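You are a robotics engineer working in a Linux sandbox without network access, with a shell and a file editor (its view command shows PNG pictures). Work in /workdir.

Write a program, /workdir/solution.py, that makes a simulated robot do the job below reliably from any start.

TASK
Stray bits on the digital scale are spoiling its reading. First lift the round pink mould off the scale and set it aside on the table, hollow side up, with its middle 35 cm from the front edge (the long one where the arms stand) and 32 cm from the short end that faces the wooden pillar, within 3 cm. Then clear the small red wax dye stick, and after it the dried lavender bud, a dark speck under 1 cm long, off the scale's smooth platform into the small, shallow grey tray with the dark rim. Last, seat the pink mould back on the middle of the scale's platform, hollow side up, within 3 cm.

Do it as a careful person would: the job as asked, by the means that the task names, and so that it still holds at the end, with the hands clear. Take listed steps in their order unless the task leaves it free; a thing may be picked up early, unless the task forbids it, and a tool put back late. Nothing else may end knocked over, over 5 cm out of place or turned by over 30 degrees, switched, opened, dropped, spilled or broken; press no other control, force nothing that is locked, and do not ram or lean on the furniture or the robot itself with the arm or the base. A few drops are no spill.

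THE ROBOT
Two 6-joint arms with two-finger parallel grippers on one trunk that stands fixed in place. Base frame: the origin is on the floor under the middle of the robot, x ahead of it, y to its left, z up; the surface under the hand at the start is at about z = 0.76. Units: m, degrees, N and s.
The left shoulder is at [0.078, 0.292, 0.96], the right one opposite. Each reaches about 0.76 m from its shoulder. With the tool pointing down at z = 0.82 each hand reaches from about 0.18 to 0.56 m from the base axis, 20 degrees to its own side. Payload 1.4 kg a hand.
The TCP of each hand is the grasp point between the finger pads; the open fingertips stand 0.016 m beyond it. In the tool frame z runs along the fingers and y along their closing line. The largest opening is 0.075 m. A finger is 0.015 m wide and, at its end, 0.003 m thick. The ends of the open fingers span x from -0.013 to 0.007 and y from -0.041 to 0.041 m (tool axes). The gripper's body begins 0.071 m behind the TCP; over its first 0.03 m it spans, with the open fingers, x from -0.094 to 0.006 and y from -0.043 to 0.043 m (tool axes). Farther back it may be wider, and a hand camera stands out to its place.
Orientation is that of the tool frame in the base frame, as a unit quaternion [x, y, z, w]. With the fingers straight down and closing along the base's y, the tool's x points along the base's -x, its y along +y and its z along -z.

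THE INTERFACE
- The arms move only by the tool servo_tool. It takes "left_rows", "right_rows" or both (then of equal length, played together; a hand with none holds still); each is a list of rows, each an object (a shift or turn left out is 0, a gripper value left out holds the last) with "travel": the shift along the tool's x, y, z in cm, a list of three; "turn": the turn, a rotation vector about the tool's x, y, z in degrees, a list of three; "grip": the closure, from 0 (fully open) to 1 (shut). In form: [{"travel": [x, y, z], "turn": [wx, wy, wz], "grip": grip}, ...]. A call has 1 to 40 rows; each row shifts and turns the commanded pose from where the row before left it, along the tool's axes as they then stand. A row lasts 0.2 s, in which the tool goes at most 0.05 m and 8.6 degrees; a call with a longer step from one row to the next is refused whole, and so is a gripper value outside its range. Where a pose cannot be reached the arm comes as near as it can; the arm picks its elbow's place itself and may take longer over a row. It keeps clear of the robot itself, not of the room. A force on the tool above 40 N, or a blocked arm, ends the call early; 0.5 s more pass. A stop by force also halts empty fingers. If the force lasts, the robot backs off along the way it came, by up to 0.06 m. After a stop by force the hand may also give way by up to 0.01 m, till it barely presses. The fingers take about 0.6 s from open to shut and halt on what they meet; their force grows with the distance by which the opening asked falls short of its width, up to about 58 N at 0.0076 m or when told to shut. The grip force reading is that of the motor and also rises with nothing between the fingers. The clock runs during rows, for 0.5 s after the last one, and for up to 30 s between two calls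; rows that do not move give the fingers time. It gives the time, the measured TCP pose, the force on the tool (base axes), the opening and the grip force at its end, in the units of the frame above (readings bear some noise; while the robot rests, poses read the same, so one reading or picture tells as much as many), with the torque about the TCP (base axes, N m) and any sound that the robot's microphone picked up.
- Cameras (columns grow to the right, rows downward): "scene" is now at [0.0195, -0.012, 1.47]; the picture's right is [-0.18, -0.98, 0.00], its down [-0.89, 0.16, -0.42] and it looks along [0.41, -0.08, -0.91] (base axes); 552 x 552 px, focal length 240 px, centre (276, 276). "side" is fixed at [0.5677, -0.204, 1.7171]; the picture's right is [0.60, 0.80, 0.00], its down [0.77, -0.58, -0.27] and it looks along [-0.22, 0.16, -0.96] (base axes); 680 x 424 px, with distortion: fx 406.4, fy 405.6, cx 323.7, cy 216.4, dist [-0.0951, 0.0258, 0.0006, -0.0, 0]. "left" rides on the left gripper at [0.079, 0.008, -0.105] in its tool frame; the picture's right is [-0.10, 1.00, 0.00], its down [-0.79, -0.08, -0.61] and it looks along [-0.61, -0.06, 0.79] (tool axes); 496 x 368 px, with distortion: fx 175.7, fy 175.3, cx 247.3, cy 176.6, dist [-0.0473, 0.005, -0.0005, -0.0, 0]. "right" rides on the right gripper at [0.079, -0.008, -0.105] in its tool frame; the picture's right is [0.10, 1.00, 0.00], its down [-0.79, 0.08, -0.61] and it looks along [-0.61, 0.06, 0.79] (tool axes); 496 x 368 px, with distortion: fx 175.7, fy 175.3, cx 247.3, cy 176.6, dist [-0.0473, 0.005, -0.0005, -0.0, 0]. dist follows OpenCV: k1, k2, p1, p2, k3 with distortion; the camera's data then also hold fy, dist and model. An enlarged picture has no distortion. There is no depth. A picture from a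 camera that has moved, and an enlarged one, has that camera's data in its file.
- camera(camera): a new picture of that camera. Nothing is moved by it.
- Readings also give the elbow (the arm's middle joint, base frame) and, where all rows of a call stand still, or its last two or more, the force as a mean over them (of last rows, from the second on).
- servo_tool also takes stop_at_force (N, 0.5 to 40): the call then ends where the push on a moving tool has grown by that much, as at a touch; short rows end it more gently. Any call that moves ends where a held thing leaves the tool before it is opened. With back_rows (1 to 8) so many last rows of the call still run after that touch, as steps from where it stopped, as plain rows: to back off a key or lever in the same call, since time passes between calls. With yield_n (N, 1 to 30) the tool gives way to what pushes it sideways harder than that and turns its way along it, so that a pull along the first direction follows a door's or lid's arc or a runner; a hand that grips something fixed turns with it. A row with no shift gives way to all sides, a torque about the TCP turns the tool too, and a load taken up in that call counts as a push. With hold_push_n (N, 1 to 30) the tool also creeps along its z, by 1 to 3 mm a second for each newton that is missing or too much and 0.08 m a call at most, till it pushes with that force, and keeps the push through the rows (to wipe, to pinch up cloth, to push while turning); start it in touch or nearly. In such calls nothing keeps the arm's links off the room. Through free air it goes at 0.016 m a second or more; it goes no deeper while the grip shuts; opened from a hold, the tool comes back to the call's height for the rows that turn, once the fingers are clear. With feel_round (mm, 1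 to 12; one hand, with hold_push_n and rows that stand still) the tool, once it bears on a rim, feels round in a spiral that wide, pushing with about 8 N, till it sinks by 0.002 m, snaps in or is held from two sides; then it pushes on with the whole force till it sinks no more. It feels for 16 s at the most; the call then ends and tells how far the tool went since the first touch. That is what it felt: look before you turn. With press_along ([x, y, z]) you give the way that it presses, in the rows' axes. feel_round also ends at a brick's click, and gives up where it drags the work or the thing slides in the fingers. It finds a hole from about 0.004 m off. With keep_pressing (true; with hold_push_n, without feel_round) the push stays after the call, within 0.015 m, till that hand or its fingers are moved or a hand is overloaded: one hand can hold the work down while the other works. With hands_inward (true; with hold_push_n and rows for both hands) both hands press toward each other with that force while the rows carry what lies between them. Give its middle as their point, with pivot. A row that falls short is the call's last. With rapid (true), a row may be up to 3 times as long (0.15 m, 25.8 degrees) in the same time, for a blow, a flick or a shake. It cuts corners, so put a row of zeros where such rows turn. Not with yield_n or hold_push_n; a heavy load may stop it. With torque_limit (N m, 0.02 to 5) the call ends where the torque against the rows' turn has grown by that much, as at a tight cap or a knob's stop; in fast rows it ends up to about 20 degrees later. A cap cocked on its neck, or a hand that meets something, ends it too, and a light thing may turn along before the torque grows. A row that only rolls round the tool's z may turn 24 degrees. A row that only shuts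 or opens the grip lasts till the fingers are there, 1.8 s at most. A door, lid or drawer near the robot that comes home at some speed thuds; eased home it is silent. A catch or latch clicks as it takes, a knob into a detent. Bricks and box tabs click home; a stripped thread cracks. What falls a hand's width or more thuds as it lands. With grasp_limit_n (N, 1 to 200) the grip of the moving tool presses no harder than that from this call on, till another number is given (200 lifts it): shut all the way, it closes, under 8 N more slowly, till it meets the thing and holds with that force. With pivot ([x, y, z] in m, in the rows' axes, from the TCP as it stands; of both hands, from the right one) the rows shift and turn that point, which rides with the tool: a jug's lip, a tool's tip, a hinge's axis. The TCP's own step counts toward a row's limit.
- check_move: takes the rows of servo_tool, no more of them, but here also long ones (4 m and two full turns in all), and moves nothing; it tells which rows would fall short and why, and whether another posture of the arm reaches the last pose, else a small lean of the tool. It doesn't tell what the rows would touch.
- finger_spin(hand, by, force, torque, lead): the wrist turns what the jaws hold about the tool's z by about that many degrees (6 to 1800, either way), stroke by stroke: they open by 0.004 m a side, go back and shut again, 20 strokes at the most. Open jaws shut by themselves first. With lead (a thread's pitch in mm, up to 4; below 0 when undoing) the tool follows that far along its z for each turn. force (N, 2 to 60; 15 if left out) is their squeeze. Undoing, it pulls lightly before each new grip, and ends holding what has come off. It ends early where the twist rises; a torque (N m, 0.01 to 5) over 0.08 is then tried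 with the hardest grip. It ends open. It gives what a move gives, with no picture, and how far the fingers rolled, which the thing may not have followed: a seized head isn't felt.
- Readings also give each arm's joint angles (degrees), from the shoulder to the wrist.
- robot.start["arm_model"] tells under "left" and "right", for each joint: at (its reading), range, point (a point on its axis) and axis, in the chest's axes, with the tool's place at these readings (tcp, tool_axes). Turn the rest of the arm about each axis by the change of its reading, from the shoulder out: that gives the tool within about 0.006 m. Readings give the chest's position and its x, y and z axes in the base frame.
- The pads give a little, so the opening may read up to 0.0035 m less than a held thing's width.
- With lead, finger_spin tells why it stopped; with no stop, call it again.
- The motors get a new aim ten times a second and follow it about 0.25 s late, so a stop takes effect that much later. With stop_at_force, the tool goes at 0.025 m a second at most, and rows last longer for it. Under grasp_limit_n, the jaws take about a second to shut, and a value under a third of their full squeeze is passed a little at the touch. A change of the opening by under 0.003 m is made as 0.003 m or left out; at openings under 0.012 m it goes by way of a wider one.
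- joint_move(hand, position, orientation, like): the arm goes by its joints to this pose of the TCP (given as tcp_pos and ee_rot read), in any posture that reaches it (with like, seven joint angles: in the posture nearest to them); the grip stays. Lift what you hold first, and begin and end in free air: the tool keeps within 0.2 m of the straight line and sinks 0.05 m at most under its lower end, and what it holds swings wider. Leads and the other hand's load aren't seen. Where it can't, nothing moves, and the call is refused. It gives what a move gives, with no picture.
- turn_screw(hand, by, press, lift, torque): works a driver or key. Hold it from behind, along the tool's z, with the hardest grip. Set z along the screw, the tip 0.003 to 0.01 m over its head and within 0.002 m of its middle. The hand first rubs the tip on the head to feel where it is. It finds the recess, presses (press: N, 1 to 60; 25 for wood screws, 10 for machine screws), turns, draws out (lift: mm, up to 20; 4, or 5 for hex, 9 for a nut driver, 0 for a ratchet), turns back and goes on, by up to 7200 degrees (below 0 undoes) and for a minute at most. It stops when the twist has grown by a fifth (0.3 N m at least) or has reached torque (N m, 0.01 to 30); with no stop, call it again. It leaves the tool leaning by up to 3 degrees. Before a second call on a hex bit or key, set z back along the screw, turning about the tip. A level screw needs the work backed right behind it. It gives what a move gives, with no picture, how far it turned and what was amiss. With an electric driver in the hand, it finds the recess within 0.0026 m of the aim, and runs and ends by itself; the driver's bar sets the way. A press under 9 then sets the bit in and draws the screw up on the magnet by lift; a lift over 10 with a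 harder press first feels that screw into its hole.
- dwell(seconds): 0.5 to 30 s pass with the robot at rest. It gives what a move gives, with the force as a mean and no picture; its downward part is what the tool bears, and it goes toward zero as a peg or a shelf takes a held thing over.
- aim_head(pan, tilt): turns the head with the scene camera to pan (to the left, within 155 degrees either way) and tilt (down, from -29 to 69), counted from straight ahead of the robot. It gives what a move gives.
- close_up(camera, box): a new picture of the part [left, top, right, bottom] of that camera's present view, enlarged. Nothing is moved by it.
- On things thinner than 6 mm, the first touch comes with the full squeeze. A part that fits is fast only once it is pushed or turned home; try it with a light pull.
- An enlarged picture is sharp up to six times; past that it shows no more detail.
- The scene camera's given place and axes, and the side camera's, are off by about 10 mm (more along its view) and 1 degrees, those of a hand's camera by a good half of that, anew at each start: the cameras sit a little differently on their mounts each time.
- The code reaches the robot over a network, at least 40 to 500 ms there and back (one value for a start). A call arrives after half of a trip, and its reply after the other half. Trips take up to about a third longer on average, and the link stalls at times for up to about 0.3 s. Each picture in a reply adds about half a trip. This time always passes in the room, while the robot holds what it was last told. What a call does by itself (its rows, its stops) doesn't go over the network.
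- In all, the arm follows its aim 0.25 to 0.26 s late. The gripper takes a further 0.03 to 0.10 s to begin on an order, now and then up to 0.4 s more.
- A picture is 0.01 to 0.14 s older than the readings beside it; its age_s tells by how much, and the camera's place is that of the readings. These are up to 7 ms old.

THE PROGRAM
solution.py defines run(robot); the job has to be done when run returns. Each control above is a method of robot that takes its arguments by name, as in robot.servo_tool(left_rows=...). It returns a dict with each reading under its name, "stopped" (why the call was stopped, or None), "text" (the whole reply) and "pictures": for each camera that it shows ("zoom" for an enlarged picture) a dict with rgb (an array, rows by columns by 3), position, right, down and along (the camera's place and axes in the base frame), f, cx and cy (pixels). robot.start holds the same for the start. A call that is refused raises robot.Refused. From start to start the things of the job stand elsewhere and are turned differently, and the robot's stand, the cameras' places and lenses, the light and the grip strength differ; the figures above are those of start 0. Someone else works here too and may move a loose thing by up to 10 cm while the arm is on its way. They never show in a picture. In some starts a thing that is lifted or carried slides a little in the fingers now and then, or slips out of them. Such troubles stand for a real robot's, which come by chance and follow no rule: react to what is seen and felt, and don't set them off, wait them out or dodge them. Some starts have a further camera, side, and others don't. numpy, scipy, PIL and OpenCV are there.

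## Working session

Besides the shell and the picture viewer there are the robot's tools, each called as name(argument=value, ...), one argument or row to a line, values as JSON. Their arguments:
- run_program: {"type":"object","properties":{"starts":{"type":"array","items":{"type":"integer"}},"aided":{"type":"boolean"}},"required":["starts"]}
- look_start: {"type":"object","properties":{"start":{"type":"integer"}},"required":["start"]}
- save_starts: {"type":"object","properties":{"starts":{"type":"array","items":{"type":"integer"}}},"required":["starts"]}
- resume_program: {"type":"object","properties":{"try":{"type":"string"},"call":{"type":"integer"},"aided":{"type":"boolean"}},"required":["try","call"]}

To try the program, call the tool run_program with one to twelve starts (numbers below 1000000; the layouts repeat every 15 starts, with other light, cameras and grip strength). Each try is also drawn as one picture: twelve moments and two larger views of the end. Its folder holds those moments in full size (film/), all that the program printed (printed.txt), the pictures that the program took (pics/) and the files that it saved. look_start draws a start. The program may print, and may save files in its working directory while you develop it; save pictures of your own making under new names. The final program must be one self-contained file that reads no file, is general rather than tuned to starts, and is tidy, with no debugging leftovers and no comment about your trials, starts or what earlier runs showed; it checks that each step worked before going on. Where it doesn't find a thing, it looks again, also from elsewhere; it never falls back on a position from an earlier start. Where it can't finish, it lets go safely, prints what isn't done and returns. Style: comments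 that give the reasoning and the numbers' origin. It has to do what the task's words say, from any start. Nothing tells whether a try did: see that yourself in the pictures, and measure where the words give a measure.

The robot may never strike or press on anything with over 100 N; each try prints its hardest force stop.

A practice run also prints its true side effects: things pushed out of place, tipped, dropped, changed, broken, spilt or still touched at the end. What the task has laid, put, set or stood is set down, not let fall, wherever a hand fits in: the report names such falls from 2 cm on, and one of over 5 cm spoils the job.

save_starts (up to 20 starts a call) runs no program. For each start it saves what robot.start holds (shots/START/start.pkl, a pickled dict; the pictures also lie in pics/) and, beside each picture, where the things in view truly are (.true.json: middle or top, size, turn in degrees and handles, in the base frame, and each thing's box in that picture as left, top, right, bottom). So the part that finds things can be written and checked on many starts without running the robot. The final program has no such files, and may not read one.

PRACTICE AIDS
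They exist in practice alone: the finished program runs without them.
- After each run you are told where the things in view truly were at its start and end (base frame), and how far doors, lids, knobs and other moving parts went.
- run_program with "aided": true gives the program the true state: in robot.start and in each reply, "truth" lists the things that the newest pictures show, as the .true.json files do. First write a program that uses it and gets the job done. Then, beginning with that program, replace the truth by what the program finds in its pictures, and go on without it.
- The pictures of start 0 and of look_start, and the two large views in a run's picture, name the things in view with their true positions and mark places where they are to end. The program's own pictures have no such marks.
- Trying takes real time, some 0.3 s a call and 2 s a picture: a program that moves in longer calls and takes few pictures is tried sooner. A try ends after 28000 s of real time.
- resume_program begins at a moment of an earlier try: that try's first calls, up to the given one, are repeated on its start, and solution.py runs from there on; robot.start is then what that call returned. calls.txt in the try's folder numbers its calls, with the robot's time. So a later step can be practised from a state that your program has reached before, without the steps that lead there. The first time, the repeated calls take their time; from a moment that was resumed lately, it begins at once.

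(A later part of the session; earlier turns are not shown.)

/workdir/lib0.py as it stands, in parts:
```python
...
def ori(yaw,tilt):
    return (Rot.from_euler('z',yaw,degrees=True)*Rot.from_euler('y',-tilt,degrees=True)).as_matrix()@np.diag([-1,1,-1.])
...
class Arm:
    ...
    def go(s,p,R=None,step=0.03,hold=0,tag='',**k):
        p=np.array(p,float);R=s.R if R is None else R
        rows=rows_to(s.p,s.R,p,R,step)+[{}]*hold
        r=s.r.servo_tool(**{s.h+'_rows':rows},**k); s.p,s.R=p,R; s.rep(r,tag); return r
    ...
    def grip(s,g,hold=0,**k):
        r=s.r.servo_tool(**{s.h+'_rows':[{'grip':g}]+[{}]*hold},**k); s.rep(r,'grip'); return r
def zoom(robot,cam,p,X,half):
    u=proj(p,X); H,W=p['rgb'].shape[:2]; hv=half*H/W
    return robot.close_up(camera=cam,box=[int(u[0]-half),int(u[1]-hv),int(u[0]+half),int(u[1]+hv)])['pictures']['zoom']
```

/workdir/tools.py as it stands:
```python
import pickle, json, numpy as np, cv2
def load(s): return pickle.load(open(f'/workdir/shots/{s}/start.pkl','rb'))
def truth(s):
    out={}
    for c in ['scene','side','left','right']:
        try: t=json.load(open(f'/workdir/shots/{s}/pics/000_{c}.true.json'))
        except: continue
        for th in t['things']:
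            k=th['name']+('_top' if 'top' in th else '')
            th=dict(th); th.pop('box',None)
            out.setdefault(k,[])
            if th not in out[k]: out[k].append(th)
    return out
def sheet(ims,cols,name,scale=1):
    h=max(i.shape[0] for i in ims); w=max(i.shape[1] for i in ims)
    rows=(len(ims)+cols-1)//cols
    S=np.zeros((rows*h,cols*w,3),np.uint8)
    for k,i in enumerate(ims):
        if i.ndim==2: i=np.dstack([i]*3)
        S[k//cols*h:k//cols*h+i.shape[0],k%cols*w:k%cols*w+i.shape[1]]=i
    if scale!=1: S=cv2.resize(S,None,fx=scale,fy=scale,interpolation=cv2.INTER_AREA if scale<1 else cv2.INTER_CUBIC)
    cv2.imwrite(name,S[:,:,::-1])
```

run_program(
  starts=[0],
)

```text
start 0: the program ran to its end; ended at 58 s after 46 calls; force stops 0; side effects: none; picture: runs/003_start0/film.png
truly, at the start (base frame, m): seven-petal silicone mould middle [0.4, 0.158, 0.812], turned -90.0 degrees; white desk top top [0.39, -0.2, 0.76], turned -90.0 degrees; wax dye stick middle [0.425, 0.063, 0.807], turned -90.0 degrees; small weighing tray top [0.415, -0.13, 0.763], turned -131.0 degrees; scale platform top [0.4, 0.118, 0.801], turned -90.0 degrees; digital scale middle [0.4, 0.102, 0.78], turned 0.0 degrees; tare button middle [0.35, 0.004, 0.783], slid to -0.0 (shut 0.0, open 0.002); scale power button middle [0.456, 0.005, 0.784], slid to -0.0 (shut 0.0, open 0.002); small weighing tray middle [0.415, -0.13, 0.766], turned -131.0 degrees; steel tray middle [0.625, 0.235, 0.769], turned -90.0 degrees; lockable drawer middle [0.344, -0.017, 0.64], slid to 0.0 (shut 0.0, open 0.33); large fresh five-petal wax flower middle [0.65, 0.285, 0.778], turned -90.0 degrees; five-petal silicone mould middle [0.65, 0.285, 0.777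], turned -90.0 degrees; wax rose middle [0.55, 0.415, 0.775], turned -90.0 degrees; wax dye stick middle [0.693, 0.053, 0.77], turned -87.0 degrees; blue hand fan rotor middle [0.659, -0.165, 0.803], turned to 0.0 degrees (shut 0.0, open 360.0)
truly, at the end (base frame, m): seven-petal silicone mould middle [0.4, 0.158, 0.812], turned -90.0 degrees; white desk top top [0.39, -0.2, 0.76], turned -90.0 degrees; wax dye stick middle [0.425, 0.063, 0.807], turned -90.0 degrees; small weighing tray top [0.415, -0.13, 0.763], turned -131.0 degrees; scale platform top [0.4, 0.118, 0.801], turned -90.0 degrees; tare button middle [0.35, 0.004, 0.783], slid to -0.0 (shut 0.0, open 0.002); digital scale middle [0.4, 0.102, 0.78], turned 0.0 degrees; scale power button middle [0.456, 0.005, 0.784], slid to -0.0 (shut 0.0, open 0.002); small weighing tray middle [0.415, -0.13, 0.766], turned -131.0 degrees; steel tray middle [0.625, 0.235, 0.769], turned -90.0 degrees; wax rose middle [0.55, 0.415, 0.775], turned -90.0 degrees; large fresh five-petal wax flower middle [0.65, 0.285, 0.778], turned -90.0 degrees; five-petal silicone mould middle [0.65, 0.285, 0.777], turned -90.0 degrees; modelling tool middle [0.669, -0.029, 0.77], turned -84.0 degrees; wax dye stick middle [0.693, 0.053, 0.77], turned -87.0 degrees; clear tool tray middle [0.701, -0.015, 0.771], turned -90.0 degrees
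truly, parts that move: tare button slides from 0 (shut) to 2 (open) mm: -0 at the start, -0 to -0 on the way, -0 at the end; scale power button slides from 0 (shut) to 2 (open) mm: -0 at the start, -0 to -0 on the way, -0 at the end; lockable drawer slides from 0 (shut) to 330 (open) mm: 0 at the start, 0 to 0 on the way, 0 at the end; blue hand fan rotor turns from 0 (shut) to 360 (open) degrees: 0 at the start, 0 to 0 on the way, 0 at the end
 0.9  ] err mm [ 1.6 -1.   1.7] deg [-0.1  0.1 -0.1] F [0.0, -0.4, 0.9] gap 0.0 44.1 None
 right t 32.3 cmd [0.36  0.022 0.9  ] err mm [ 1.4 -1.9  1.6] deg [-0.   0.1  0.1] F [-1.5, -1.5, 0.0] gap 0.0 44.5 None
 right t 33.5 cmd [0.36  0.023 0.9  ] err mm [ 0.9 -2.4  1.6] deg [-0.   0.1  0.1] F [-3.4, -3.5, -0.6] gap 0.0 44.8 None
 right t 34.6 cmd [0.36  0.024 0.9  ] err mm [ 0.1 -2.8  1.6] deg [-0.   0.1  0.1] F [-2.5, -2.4, 0.2] gap 0.0 44.4 None
 right t 35.8 cmd [0.36  0.023 0.9  ] err mm [ 0.  -1.8  1.7] deg [-0.   0.1  0.1] F [0.7, 0.3, -0.1] gap 0.0 44.5 None
 right t 37.0 cmd [0.36  0.022 0.9  ] err mm [ 0.4 -1.1  1.7] deg [-0.   0.1  0.1] F [2.1, 2.5, 1.4] gap 0.0 44.2 None
 right t 38.2 cmd [0.36  0.021 0.9  ] err mm [ 0.4 -0.1  1.5] deg [-0.   0.1  0.1] F [-0.6, 0.0, -0.1] gap 0.0 44.1 None
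 right t 39.3 cmd [0.36 0.02 0.9 ] err mm [0.8 0.5 1.5] deg [-0.   0.1  0.1] F [3.5, 1.7, 1.1] gap 0.0 44.9 None
 right t 40.5 cmd [0.36  0.02  0.901] err mm [0.9 0.3 0.6] deg [-0.   0.1  0.1] F [2.2, 1.4, 0.5] gap 0.0 44.5 None
 right t 41.6 cmd [0.36  0.02  0.902] err mm [ 1.   0.1 -0.5] deg [-0.2  0.2 -0.1] F [-0.7, 0.1, -0.4] gap 0.0 44.6 None
 right t 42.7 cmd [0.36  0.02  0.903] err mm [ 0.7  0.2 -1.4] deg [-0.2  0.2  0. ] F [1.0, 0.9, 0.0] gap 0.0 44.4 None
 right t 43.9 cmd [0.36  0.02  0.904] err mm [ 0.7  0.2 -2.5] deg [-0.2  0.2  0. ] F [0.7, -0.1, -1.4] gap 0.0 44.3 None
 right t 45.1 cmd [0.36  0.02  0.903] err mm [ 1.   0.  -1.5] deg [-0.2  0.2 -0.1] F [-0.8, -0.1, -0.1] gap 0.0 44.6 None
 right t 46.2 cmd [0.36  0.02  0.902] err mm [ 0.6  0.3 -0.5] deg [-0.2  0.2  0. ] F [0.8, 1.1, 1.1] gap 0.0 44.7 None
 right t 47.5 cmd [0.36  0.02  0.901] err mm [0.9 0.1 0.5] deg [-0.2  0.2 -0.1] F [0.5, 0.0, 0.2] gap 0.0 44.0 None
 right t 48.7 cmd [0.36 0.02 0.9 ] err mm [ 0.7 -0.1  1.5] deg [-0.2  0.2 -0.1] F [1.1, 0.7, 0.3] gap 0.0 44.4 None
 right t 51.2 cmd [0.36 0.05 0.95] err mm [-1.4 -4.7 -5.1] deg [ 1.5 -3.8  6.8] F [1.1, 1.1, 1.1] gap 0.0 44.8 None
 left t 55.6 cmd [0.36 0.2  0.93] err mm [-3.3  3.8 -0.8] deg [0.2 0.5 0.5] F [-4.9, -0.2, -1.3] gap 0.0749 0.0 None
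{'stopped': None, 'text': 'right hand would fall short: row 1 (row 1: joint 4 at its end (1 is at the shoulder); short by 0.297 m and 0.0 degrees; no clear posture reaches the last pose from here)', 'right hand would fall short': 'row 1 (row 1: joint 4 at its end (1 is at the shoulder); short by 0.297 m and 0.0 degrees; no clear posture reaches the last pose from here)', 'pictures': {}}
```

```bash
cd /workdir; head -32 runs/003_start0/printed.txt; ls runs/003_start0/pics/*.png; cat >> tools.py <<'E'
import glob,os
def rd(f): return cv2.imread(f)[:,:,::-1].copy()
def pic(f):
    d=json.load(open(f[:-4]+'.json')); d={k:(np.array(v) if isinstance(v,list) else v) for k,v in d.items()}; d['rgb']=rd(f); return d
def runsheet(run,name,cols=3,sel=None,scale=1):
    fs=[f for f in sorted(glob.glob(f'/workdir/runs/{run}/pics/*.png')) if not os.path.basename(f).startswith('000')]
    if sel is not None: fs=[fs[i] for i in sel] if not isinstance(sel,slice) else fs[sel]
    ims=[]
    for f in fs:
        i=rd(f); cv2.putText(i,os.path.basename(f)[:-4],(4,16),0,0.55,(255,255,0),2); ims.append(i)
    sheet(ims,cols,name,scale)
E
python3 -c "
from tools import *
runsheet('003_start0','v/a.png',3)"
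```

```text
 left t 3.2 cmd [0.3  0.45 0.98] err mm [ 0.   0.6 -1.6] deg [0.5 0.1 0.1] F [-3.3, -3.4, -2.4] gap 0.0749 0.1 None
 right t 5.9 cmd [0.36 0.02 0.9 ] err mm [-1.5 -3.4  1.9] deg [-0.2  0.3 -0.6] F [-1.9, -2.1, 0.1] gap 0.0749 0.1 None
 right t 7.1 cmd [0.36 0.02 0.9 ] err mm [-1.5 -3.3  1.9] deg [-0.2  0.3 -0.6] F [-2.1, -3.4, -0.1] gap 0.0749 0.1 None
 right t 8.2 cmd [0.36 0.02 0.9 ] err mm [-1.5 -3.2  1.9] deg [-0.1  0.3 -0.6] F [-2.6, -3.1, -0.5] gap 0.0749 0.0 None
 right t 9.4 cmd [0.36 0.02 0.9 ] err mm [-1.4 -3.2  2. ] deg [-0.1  0.3 -0.6] F [-2.6, -3.5, -0.3] gap 0.0749 0.2 None
 right t 11.4 cmd [0.36 0.02 0.9 ] err mm [-1.4 -3.1  2. ] deg [-0.1  0.3 -0.6] F [-3.5, -3.6, -0.2] gap 0.0749 0.0 None
grip right t 15.5 cmd [0.36 0.02 0.9 ] err mm [-0.7 -2.4  2.1] deg [-0.1  0.2 -0.4] F [-2.8, -3.5, 0.1] gap 0.0378 0.0 None
grip right t 17.5 cmd [0.36 0.02 0.9 ] err mm [-0.3 -2.7  2.1] deg [-0.1  0.2 -0.2] F [-2.6, -2.8, -0.4] gap 0.0148 0.1 None
grip right t 19.6 cmd [0.36 0.02 0.9 ] err mm [-0.5 -2.4  2.2] deg [-0.1  0.2 -0.2] F [-2.8, -1.7, -1.2] gap 0.0 45.0 None
 right t 22.0 cmd [0.361 0.02  0.9  ] err mm [-1.2 -2.4  2.2] deg [-0.1  0.2 -0.4] F [-3.4, -3.5, -1.0] gap 0.0 44.6 None
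 right t 23.1 cmd [0.362 0.02  0.9  ] err mm [-1.6 -2.1  1.5] deg [-0.1  0.2 -0.4] F [-3.8, -3.3, -0.3] gap 0.0 44.5 None
 right t 24.3 cmd [0.363 0.02  0.9  ] err mm [-2.2 -2.3  1.5] deg [-0.1  0.2 -0.5] F [-2.3, -3.2, -1.5] gap 0.0 44.0 None
 right t 25.4 cmd [0.364 0.02  0.9  ] err mm [-1.3 -0.9  2. ] deg [ 0.   0.2 -0.3] F [0.4, 0.9, -0.1] gap 0.0 44.1 None
 right t 26.5 cmd [0.363 0.02  0.9  ] err mm [-0.6 -0.8  1.9] deg [-0.1  0.1 -0.2] F [-1.5, -1.1, 0.5] gap 0.0 44.5 None
 right t 27.7 cmd [0.362 0.02  0.9  ] err mm [ 0.2 -0.6  1.8] deg [-0.1  0.1 -0.2] F [-1.7, -1.0, -0.7] gap 0.0 44.3 None
 right t 28.8 cmd [0.361 0.02  0.9  ] err mm [ 1.  -0.3  1.8] deg [-0.1  0.1 -0.1] F [-0.5, -0.5, -1.0] gap 0.0 44.2 None
 right t 29.9 cmd [0.36 0.02 0.9 ] err mm [ 1.9 -0.3  1.8] deg [-0.1  0.1 -0.1] F [1.6, 0.2, 1.5] gap 0.0 44.8 None
 right t 31.1 cmd [0.36  0.021 0.9  ] err mm [ 1.6 -1.   1.7] deg [-0.1  0.1 -0.1] F [0.0, -0.4, 0.9] gap 0.0 44.1 None
 right t 32.3 cmd [0.36  0.022 0.9  ] err mm [ 1.4 -1.9  1.6] deg [-0.   0.1  0.1] F [-1.5, -1.5, 0.0] gap 0.0 44.5 None
 right t 33.5 cmd [0.36  0.023 0.9  ] err mm [ 0.9 -2.4  1.6] deg [-0.   0.1  0.1] F [-3.4, -3.5, -0.6] gap 0.0 44.8 None
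 right t 34.6 cmd [0.36  0.024 0.9  ] err mm [ 0.1 -2.8  1.6] deg [-0.   0.1  0.1] F [-2.5, -2.4, 0.2] gap 0.0 44.4 None
 right t 35.8 cmd [0.36  0.023 0.9  ] err mm [ 0.  -1.8  1.7] deg [-0.   0.1  0.1] F [0.7, 0.3, -0.1] gap 0.0 44.5 None
 right t 37.0 cmd [0.36  0.022 0.9  ] err mm [ 0.4 -1.1  1.7] deg [-0.   0.1  0.1] F [2.1, 2.5, 1.4] gap 0.0 44.2 None
 right t 38.2 cmd [0.36  0.021 0.9  ] err mm [ 0.4 -0.1  1.5] deg [-0.   0.1  0.1] F [-0.6, 0.0, -0.1] gap 0.0 44.1 None
 right t 39.3 cmd [0.36 0.02 0.9 ] err mm [0.8 0.5 1.5] deg [-0.   0.1  0.1] F [3.5, 1.7, 1.1] gap 0.0 44.9 None
 right t 40.5 cmd [0.36  0.02  0.901] err mm [0.9 0.3 0.6] deg [-0.   0.1  0.1] F [2.2, 1.4, 0.5] gap 0.0 44.5 None
 right t 41.6 cmd [0.36  0.02  0.902] err mm [ 1.   0.1 -0.5] deg [-0.2  0.2 -0.1] F [-0.7, 0.1, -0.4] gap 0.0 44.6 None
 right t 42.7 cmd [0.36  0.02  0.903] err mm [ 0.7  0.2 -1.4] deg [-0.2  0.2  0. ] F [1.0, 0.9, 0.0] gap 0.0 44.4 None
 right t 43.9 cmd [0.36  0.02  0.904] err mm [ 0.7  0.2 -2.5] deg [-0.2  0.2  0. ] F [0.7, -0.1, -1.4] gap 0.0 44.3 None
 right t 45.1 cmd [0.36  0.02  0.903] err mm [ 1.   0.  -1.5] deg [-0.2  0.2 -0.1] F [-0.8, -0.1, -0.1] gap 0.0 44.6 None
 right t 46.2 cmd [0.36  0.02  0.902] err mm [ 0.6  0.3 -0.5] deg [-0.2  0.2  0. ] F [0.8, 1.1, 1.1] gap 0.0 44.7 None
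 right t 47.5 cmd [0.36  0.02  0.901] err mm [0.9 0.1 0.5] deg [-0.2  0.2 -0.1] F [0.5, 0.0, 0.2] gap 0.0 44.0 None
runs/003_start0/pics/000_left.png
runs/003_start0/pics/000_right.png
runs/003_start0/pics/000_scene.png
runs/003_start0/pics/000_side.png
runs/003_start0/pics/009_right.png
runs/003_start0/pics/010_zoom.png
runs/003_start0/pics/011_zoom.png
runs/003_start0/pics/012_zoom.png
runs/003_start0/pics/014_zoom.png
runs/003_start0/pics/017_zoom.png
runs/003_start0/pics/019_zoom.png
runs/003_start0/pics/020_zoom.png
runs/003_start0/pics/053_left.png
runs/003_start0/pics/054_zoom.png
```

View /workdir/v/a.png

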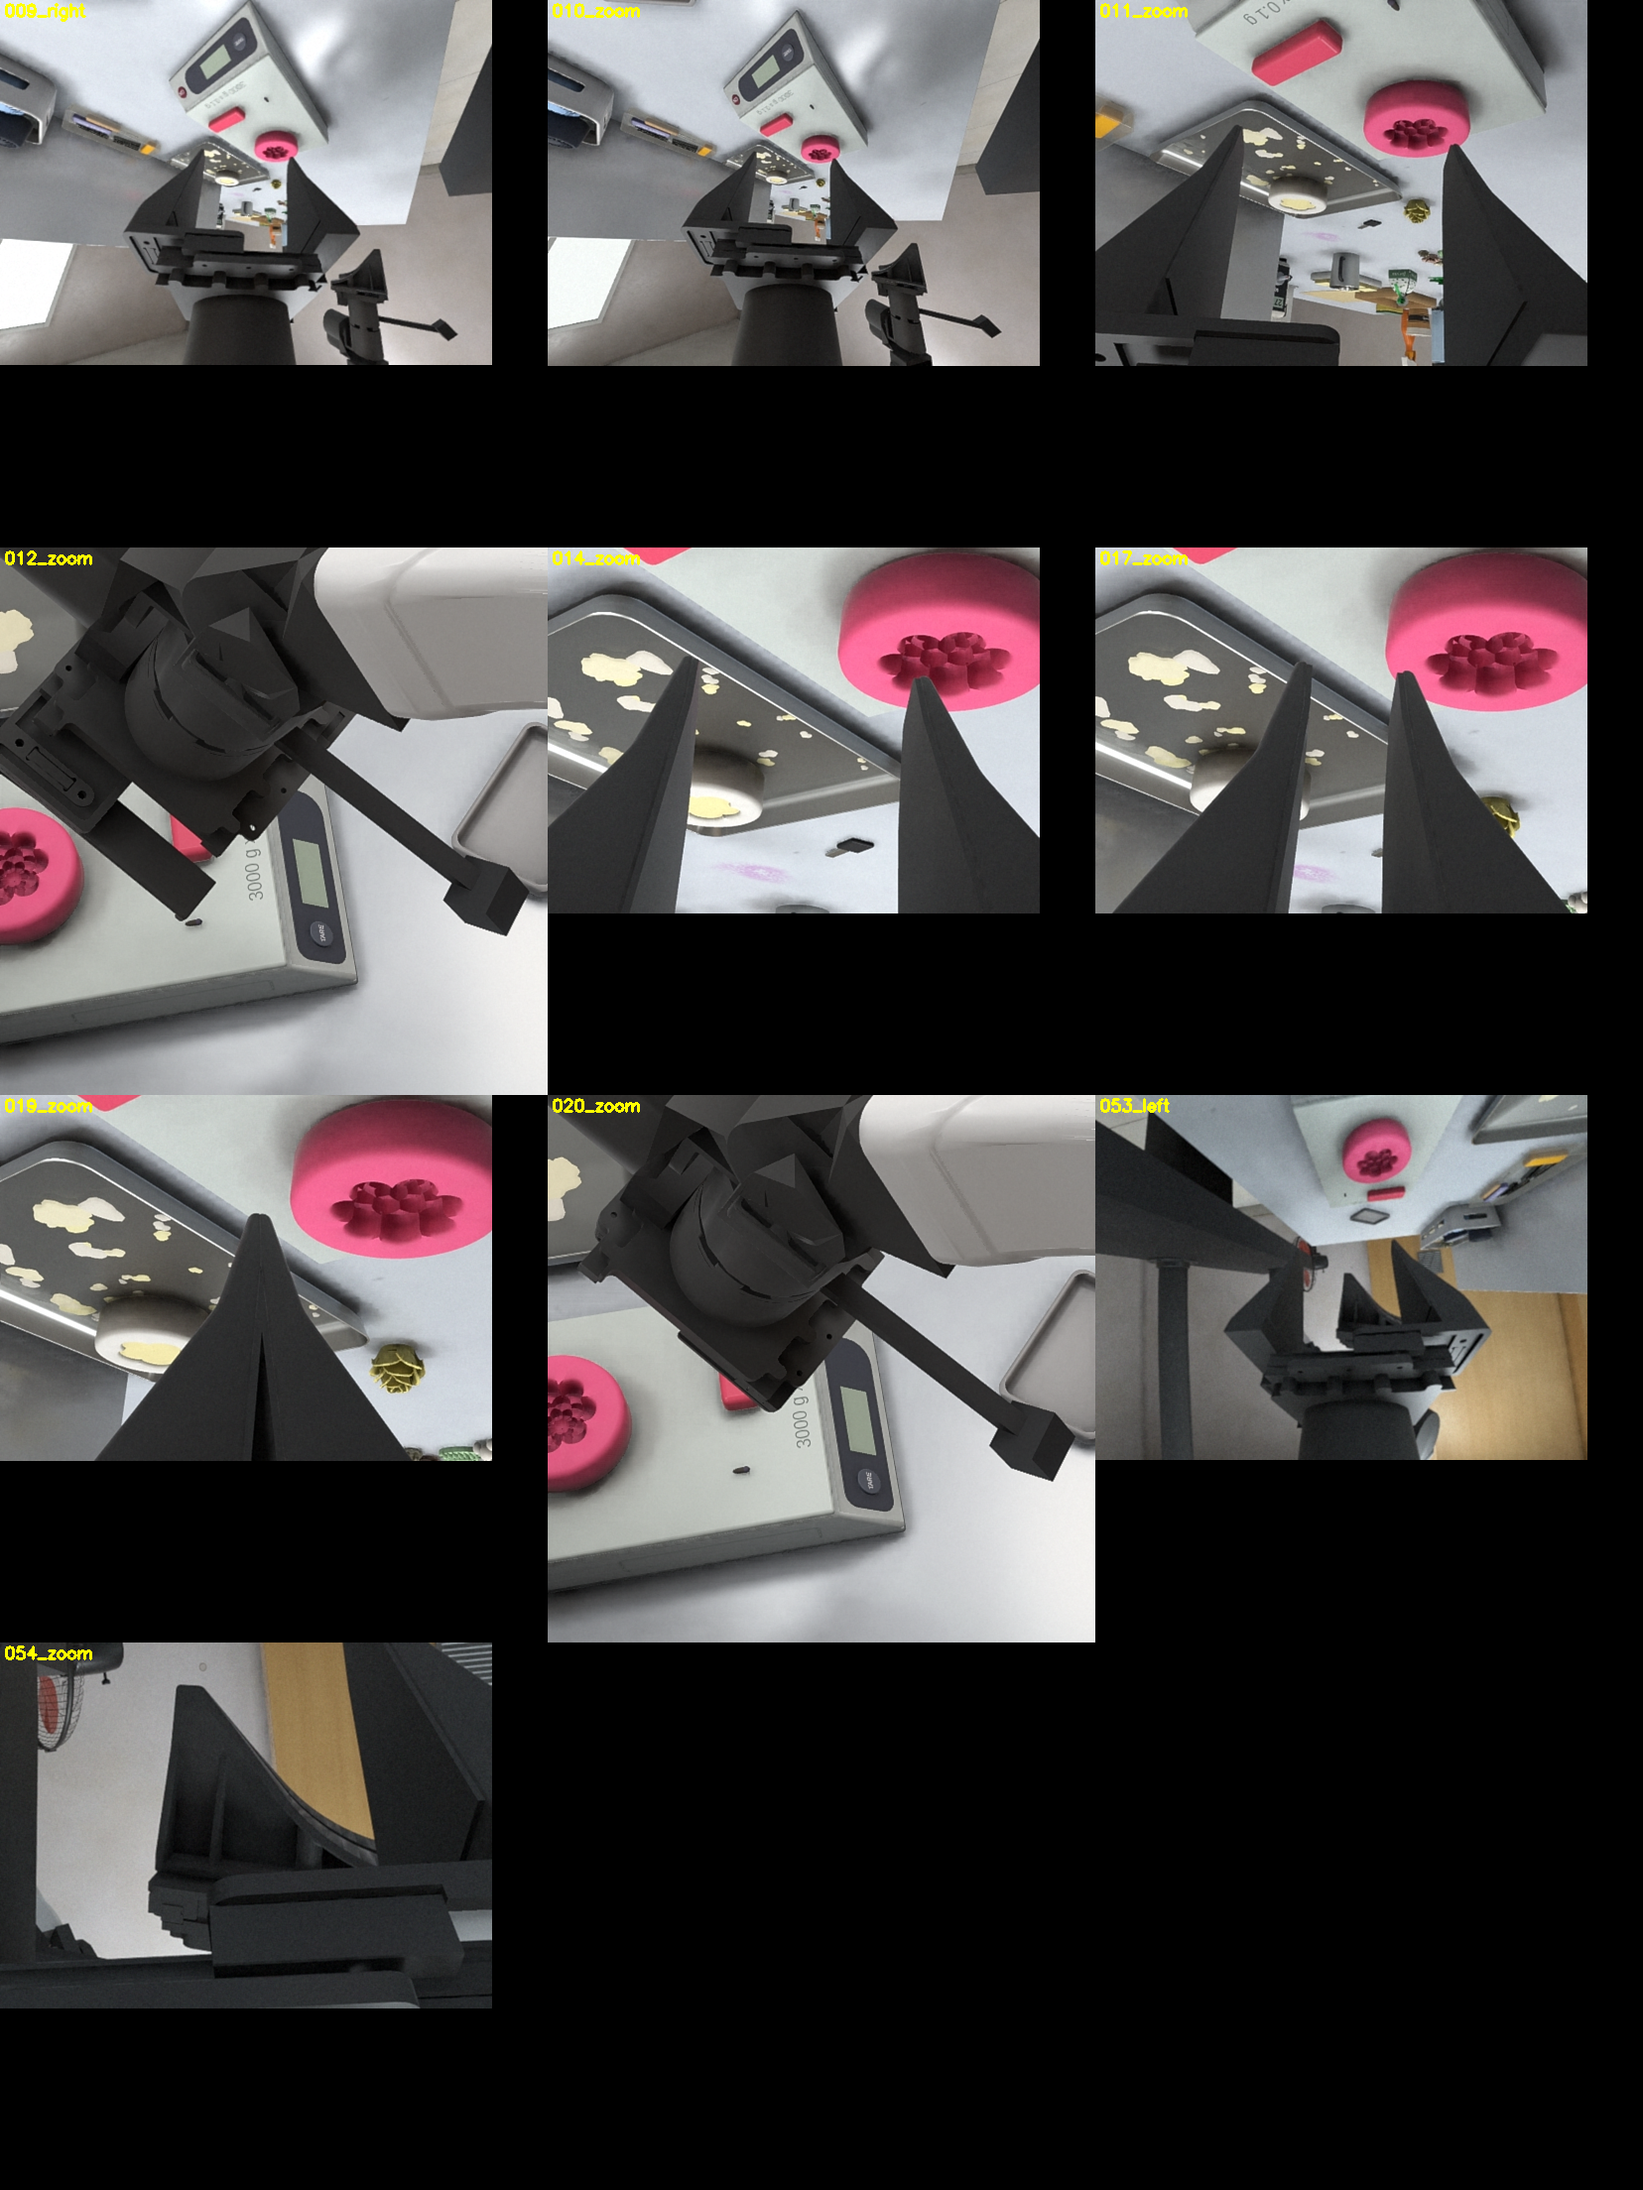

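```bash
cd /workdir; cat lib0.py > solution.py; cat >> solution.py <<'E'
def run(robot):
    s=robot.start
    L=Arm(robot,'left');A=Arm(robot,'right')
    L.go([0.3,0.45,0.98])
    A.go([0.33,-0.04,0.90],ori(0,0),hold=3)
    A.grip(1)
    L.go([0.33,0.15,0.95],ori(-90,20),hold=3)
    L.go([0.34,0.03,0.93],ori(-90,35),hold=3)
    p=robot.camera(camera='left')['pictures']['left']
    r=robot.dwell(seconds=0.5); print(r['text'])
    L.go([0.33,0.15,0.95],ori(-90,20),hold=3)
    L.go([0.33,0.08,0.87],ori(-90,30),hold=3)
    p=robot.camera(camera='left')['pictures']['left']
    zoom(robot,'left',p,A.p+[0.0,0,0.0],42)
    r=robot.dwell(seconds=0.5); print(r['text'])
    pickle.dump({k:v for k,v in r.items()},open('r.pkl','wb'))
    L.go([0.33,0.15,0.95],ori(-90,20),hold=3)
    L.go([0.3,0.45,0.98],ori(0,0))
    A.go([0.25,-0.2,0.90],ori(30,0),hold=3)
    for g in [1,0.8,0.5,0]:
        A.grip(g,hold=2)
        robot.close_up(camera='right',box=[187,130,307,219])
E
```

```text
(no output)
```

run_program(
  starts=[0],
)

```text
start 0: the program ran to its end; ended at 43 s after 23 calls; force stops 0; side effects: none; picture: runs/004_start0/film.png
truly, at the start (base frame, m): seven-petal silicone mould middle [0.4, 0.158, 0.812], turned -90.0 degrees; white desk top top [0.39, -0.2, 0.76], turned -90.0 degrees; wax dye stick middle [0.425, 0.063, 0.807], turned -90.0 degrees; small weighing tray top [0.415, -0.13, 0.763], turned -131.0 degrees; scale platform top [0.4, 0.118, 0.801], turned -90.0 degrees; digital scale middle [0.4, 0.102, 0.78], turned 0.0 degrees; tare button middle [0.35, 0.004, 0.783], slid to -0.0 (shut 0.0, open 0.002); scale power button middle [0.456, 0.005, 0.784], slid to -0.0 (shut 0.0, open 0.002); small weighing tray middle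 [0.415, -0.13, 0.766], turned -131.0 degrees; steel tray middle [0.625, 0.235, 0.769], turned -90.0 degrees; lockable drawer middle [0.344, -0.017, 0.64], slid to 0.0 (shut 0.0, open 0.33); large fresh five-petal wax flower middle [0.65, 0.285, 0.778], turned -90.0 degrees; five-petal silicone mould middle [0.65, 0.285, 0.777], turned -90.0 degrees; wax rose middle [0.55, 0.415, 0.775], turned -90.0 degrees; wax dye stick middle [0.693, 0.053, 0.77], turned -87.0 degrees; blue hand fan rotor middle [0.659, -0.165, 0.803], turned to 0.0 degrees (shut 0.0, open 360.0)
truly, at the end (base frame, m): seven-petal silicone mould middle [0.4, 0.158, 0.812], turned -90.0 degrees; white desk top top [0.39, -0.2, 0.76], turned -90.0 degrees; wax dye stick middle [0.425, 0.063, 0.807], turned -90.0 degrees; small weighing tray top [0.415, -0.13, 0.763], turned -131.0 degrees; scale platform top [0.4, 0.118, 0.801], turned -90.0 degrees; small weighing tray middle [0.415, -0.13, 0.766], turned -131.0 degrees; tare button middle [0.35, 0.004, 0.783], slid to -0.0 (shut 0.0, open 0.002); scale power button middle [0.456, 0.005, 0.784], slid to -0.0 (shut 0.0, open 0.002); lockable drawer middle [0.344, -0.017, 0.64], slid to 0.0 (shut 0.0, open 0.33); wax rose middle [0.55, 0.415, 0.775], turned -90.0 degrees; digital scale middle [0.4, 0.102, 0.78], turned 0.0 degrees; wax blossom middle [0.485, 0.661, 0.767], turned -95.0 degrees; wax pumpkin middle [0.482, 0.699, 0.771], turned -102.0 degrees; wax star middle [0.536, 0.656, 0.765], turned -93.0 degrees; wax daisy middle [0.486, 0.741, 0.765], turned -84.0 degrees; wax medallion middle [0.537, 0.71, 0.766], turned -99.0 degrees
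truly, parts that move: tare button slides from 0 (shut) to 2 (open) mm: -0 at the start, -0 to -0 on the way, -0 at the end; scale power button slides from 0 (shut) to 2 (open) mm: -0 at the start, -0 to -0 on the way, -0 at the end; lockable drawer slides from 0 (shut) to 330 (open) mm: 0 at the start, 0 to 0 on the way, 0 at the end; blue hand fan rotor turns from 0 (shut) to 360 (open) degrees: 0 at the start, 0 to 0 on the way, 0 at the end
_joint angles: [35.5, 11.6, 0.0, 104.4, 42.3, 63.2, -48.0]
left_elbow: [0.1189, 0.2571, 1.219]
right_tcp_pos: [0.3315, -0.0456, 0.9027]
right_ee_rot: [0.006, 1.0, 0.001, -0.002]
right_wrist_force: [-0.5, -3.0, -0.1]
right_mean force: [-0.44, -2.81, 0.05]
right_wrist_torque: [-0.02, 0.03, 0.01]
right_finger_gap: 0.0
right_finger_force: 39.0
right_joint angles: [38.7, 31.2, 0.0, 82.3, 66.5, 89.8, 39.4]
right_elbow: [0.1821, -0.202, 1.186]
chest position: [-0.0001, -0.0002, 0.96]
chest axes: [[1.0, 0.0, 0.0], [0.0, 1.0, 0.0], [0.0, 0.0, 1.0]]
head pan, tilt: [-10.4, 65.3]
 left t 18.7 cmd [0.33 0.15 0.95] err mm [ 0.4 -0.7  0.7] deg [ 0.1  0.  -0. ] F [2.6, -0.8, 0.4] gap 0.0749 0.0 None
 left t 21.0 cmd [0.33 0.08 0.87] err mm [2.8 6.5 5. ] deg [ 0.4 -0.8  0.3] F [-0.1, 0.2, 1.5] gap 0.0749 0.0 None
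clock: 23.7
left_tcp_pos: [0.3325, 0.0864, 0.8748]
left_ee_rot: [0.683, 0.684, -0.175, 0.186]
left_wrist_force: [-0.4, 2.1, 1.6]
left_mean force: [-0.02, 1.18, 1.34]
left_wrist_torque: [0.05, 0.01, -0.04]
left_finger_gap: 0.0749
left_finger_force: 0.1
left_joint angles: [32.2, 10.6, 0.0, 118.4, 33.4, 65.8, -54.0]
left_elbow: [0.118, 0.263, 1.2189]
right_tcp_pos: [0.3287, -0.043, 0.9026]
right_ee_rot: [0.001, 1.0, 0.001, -0.002]
right_wrist_force: [-1.3, -1.2, 0.7]
right_mean force: [-1.08, -1.78, 0.05]
right_wrist_torque: [-0.03, 0.06, -0.01]
right_finger_gap: 0.0
right_finger_force: 38.9
right_joint angles: [39.3, 31.2, 0.0, 82.3, 66.6, 89.8, 39.4]
right_elbow: [0.181, -0.2009, 1.186]
chest position: [-0.0001, -0.0002, 0.96]
chest axes: [[1.0, 0.0, 0.0], [0.0, 1.0, 0.0], [0.0, 0.0, 1.0]]
head pan, tilt: [-10.4, 65.3]
 left t 26.1 cmd [0.33 0.15 0.95] err mm [-1.7  1.9 -3.6] deg [ 0.4  1.1 -0.1] F [-0.9, -1.3, -2.8] gap 0.0749 0.0 None
 left t 30.4 cmd [0.3  0.45 0.98] err mm [-2.   1.4  3.9] deg [ 0.2 -0.5 -0.7] F [-5.4, -3.7, -3.0] gap 0.0749 0.1 None
 right t 33.1 cmd [ 0.25 -0.2   0.9 ] err mm [ 1.   1.2 -0.8] deg [ 0.  -0.1  0. ] F [1.3, 1.2, -0.3] gap 0.0 38.8 None
grip right t 34.7 cmd [ 0.25 -0.2   0.9 ] err mm [ 1.   1.2 -0.8] deg [ 0.  -0.1  0. ] F [1.0, 0.3, 0.2] gap 0.0 38.9 None
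grip right t 37.6 cmd [ 0.25 -0.2   0.9 ] err mm [ 0.8  1.1 -0.8] deg [ 0.  -0.1  0. ] F [2.1, 0.4, -0.2] gap 0.0148 0.0 None
grip right t 40.0 cmd [ 0.25 -0.2   0.9 ] err mm [ 1.   0.9 -0.7] deg [ 0.  -0.1  0. ] F [1.1, 1.4, -0.5] gap 0.0371 0.0 None
grip right t 42.5 cmd [ 0.25 -0.2   0.9 ] err mm [ 0.9  0.9 -0.8] deg [ 0.  -0.1  0. ] F [1.9, 1.0, -0.5] gap 0.0749 0.1 None
```

```bash
cd /workdir; python3 -c "
from tools import *
runsheet('004_start0','v/a.png',3)"; head -5 runs/004_start0/printed.txt
```

```text
 left t 3.2 cmd [0.3  0.45 0.98] err mm [ 0.   0.6 -1.6] deg [0.5 0.1 0.1] F [-3.3, -3.4, -2.4] gap 0.0749 0.1 None
 right t 5.7 cmd [ 0.33 -0.04  0.9 ] err mm [-3.  -3.   3.3] deg [0.1 0.2 0.1] F [-3.4, -2.9, -0.2] gap 0.0749 0.0 None
grip right t 7.3 cmd [ 0.33 -0.04  0.9 ] err mm [-1.5 -2.   2.9] deg [0.2 0.1 0.1] F [-2.2, -1.8, -0.6] gap 0.0 38.7 None
 left t 12.0 cmd [0.33 0.15 0.95] err mm [-0.5  3.2  0. ] deg [0.4 0.3 0.7] F [-3.1, 1.8, -1.7] gap 0.0749 0.0 None
 left t 14.0 cmd [0.34 0.03 0.93] err mm [ 2.7 11.9  4.1] deg [1.  0.3 1.1] F [2.0, 3.4, 1.8] gap 0.0749 0.1 None
```

View /workdir/v/a.png

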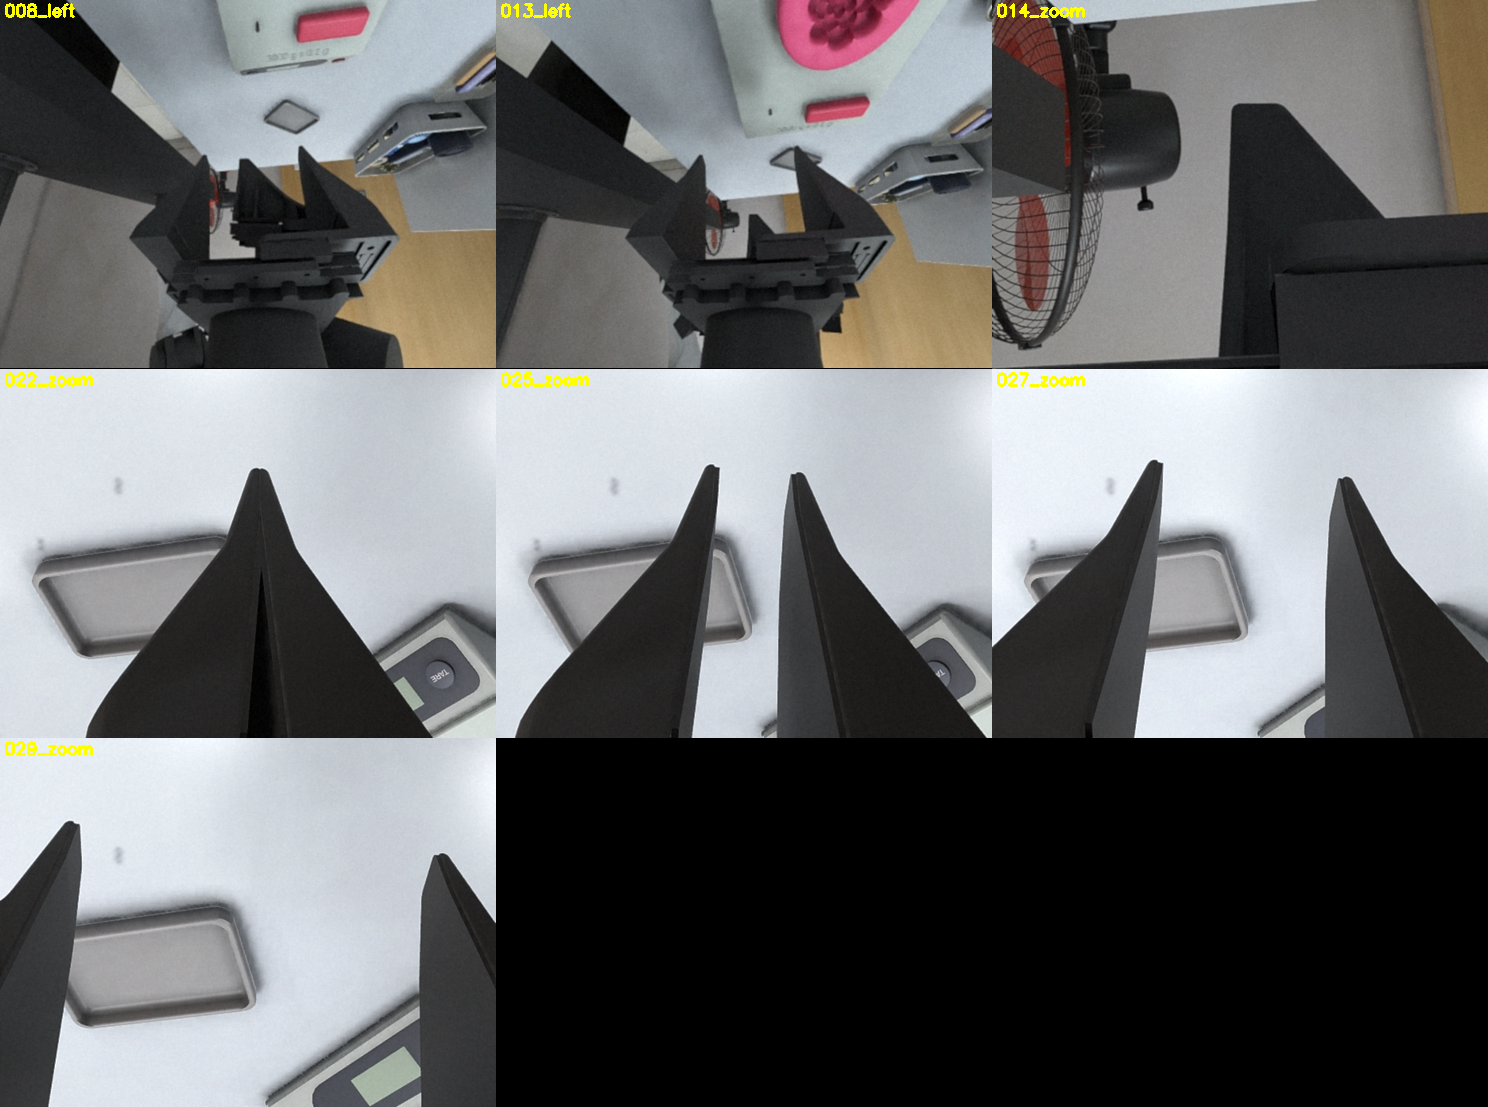

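```bash
cd /workdir; cat lib0.py > solution.py; cat >> solution.py <<'E'
def run(robot):
    s=robot.start
    T={}
    for t in s['truth']: T.setdefault(t['name']+('_top' if 'top' in t else ''),t)
    c=np.array(T['digital scale']['centre']); m=np.array(T['seven-petal silicone mould']['centre']); tr=T['small weighing tray']
    D={'truth':T}
    def keep(n,p,arm=None):
        D[n]=dict(p); D[n]['read']={k:v for k,v in A.last.items() if k.startswith('right')}
        return p
    def full(n,cam='right'):
        return keep(n,robot.close_up(camera=cam,box=[0,0,496,368])['pictures']['zoom'])
    L=Arm(robot,'left');A=Arm(robot,'right')
    L.go([0.3,0.45,0.96])
    A.go([0.22,-0.25,0.93],ori(30,0),hold=2)
    keep('fing',robot.close_up(camera='right',box=[172,120,322,231])['pictures']['zoom'])
    A.go([0.2,-0.45,0.93],ori(-30,0),hold=2)
    robot.aim_head(pan=-10,tilt=62)
    p=keep('scene',robot.camera(camera='scene')['pictures']['scene'])
    keep('scene_scale',zoom(robot,'scene',p,c,55))
    keep('scene_tray',zoom(robot,'scene',p,np.array([0.4,-0.22,0.76]),110))
    A.go([0.25,-0.2,0.93],ori(30,0))
    A.go(np.r_[c[:2]+[-0.03,-0.04],0.91],ori(60,18),hold=2)
    p=full('over')
    keep('over_z',zoom(robot,'right',p,c,110))
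    A.grip(0.55)
    R=ori(50,32)
    A.go(m+R[:,1]*-0.029+[0,0,0.05],R,hold=2)
    p=full('mould')
    keep('mould_z',zoom(robot,'right',p,m,110))
    st=c+[0.025,-0.039,0.027]
    A.go(st+[0,0,0.06],ori(0,20),hold=2)
    A.go(st+[0,0,0.04],ori(0,20),hold=2)
    p=full('stick')
    keep('stick_z',zoom(robot,'right',p,st,110))
    b=c+[-0.04,-0.034,0.022]
    A.go(b+[0,0,0.06],ori(90,10),hold=2)
    A.go(b+[0,0,0.035],ori(90,10),hold=2)
    p=full('bud')
    keep('bud_z',zoom(robot,'right',p,b,50))
    A.go(b+[0,0,0.07],ori(90,10),hold=2)
    y=(tr['yaw']+90-20+90)%180-90+20
    t=np.array(tr['centre'])
    A.go(np.r_[t[:2],0.87],ori(y,20),hold=2)
    A.go(np.r_[t[:2],0.83],ori(y,20),hold=2)
    p=full('tray')
    keep('tray_z',zoom(robot,'right',p,t,110))
    pickle.dump(D,open('data.pkl','wb'))
E
```

```text
(no output)
```

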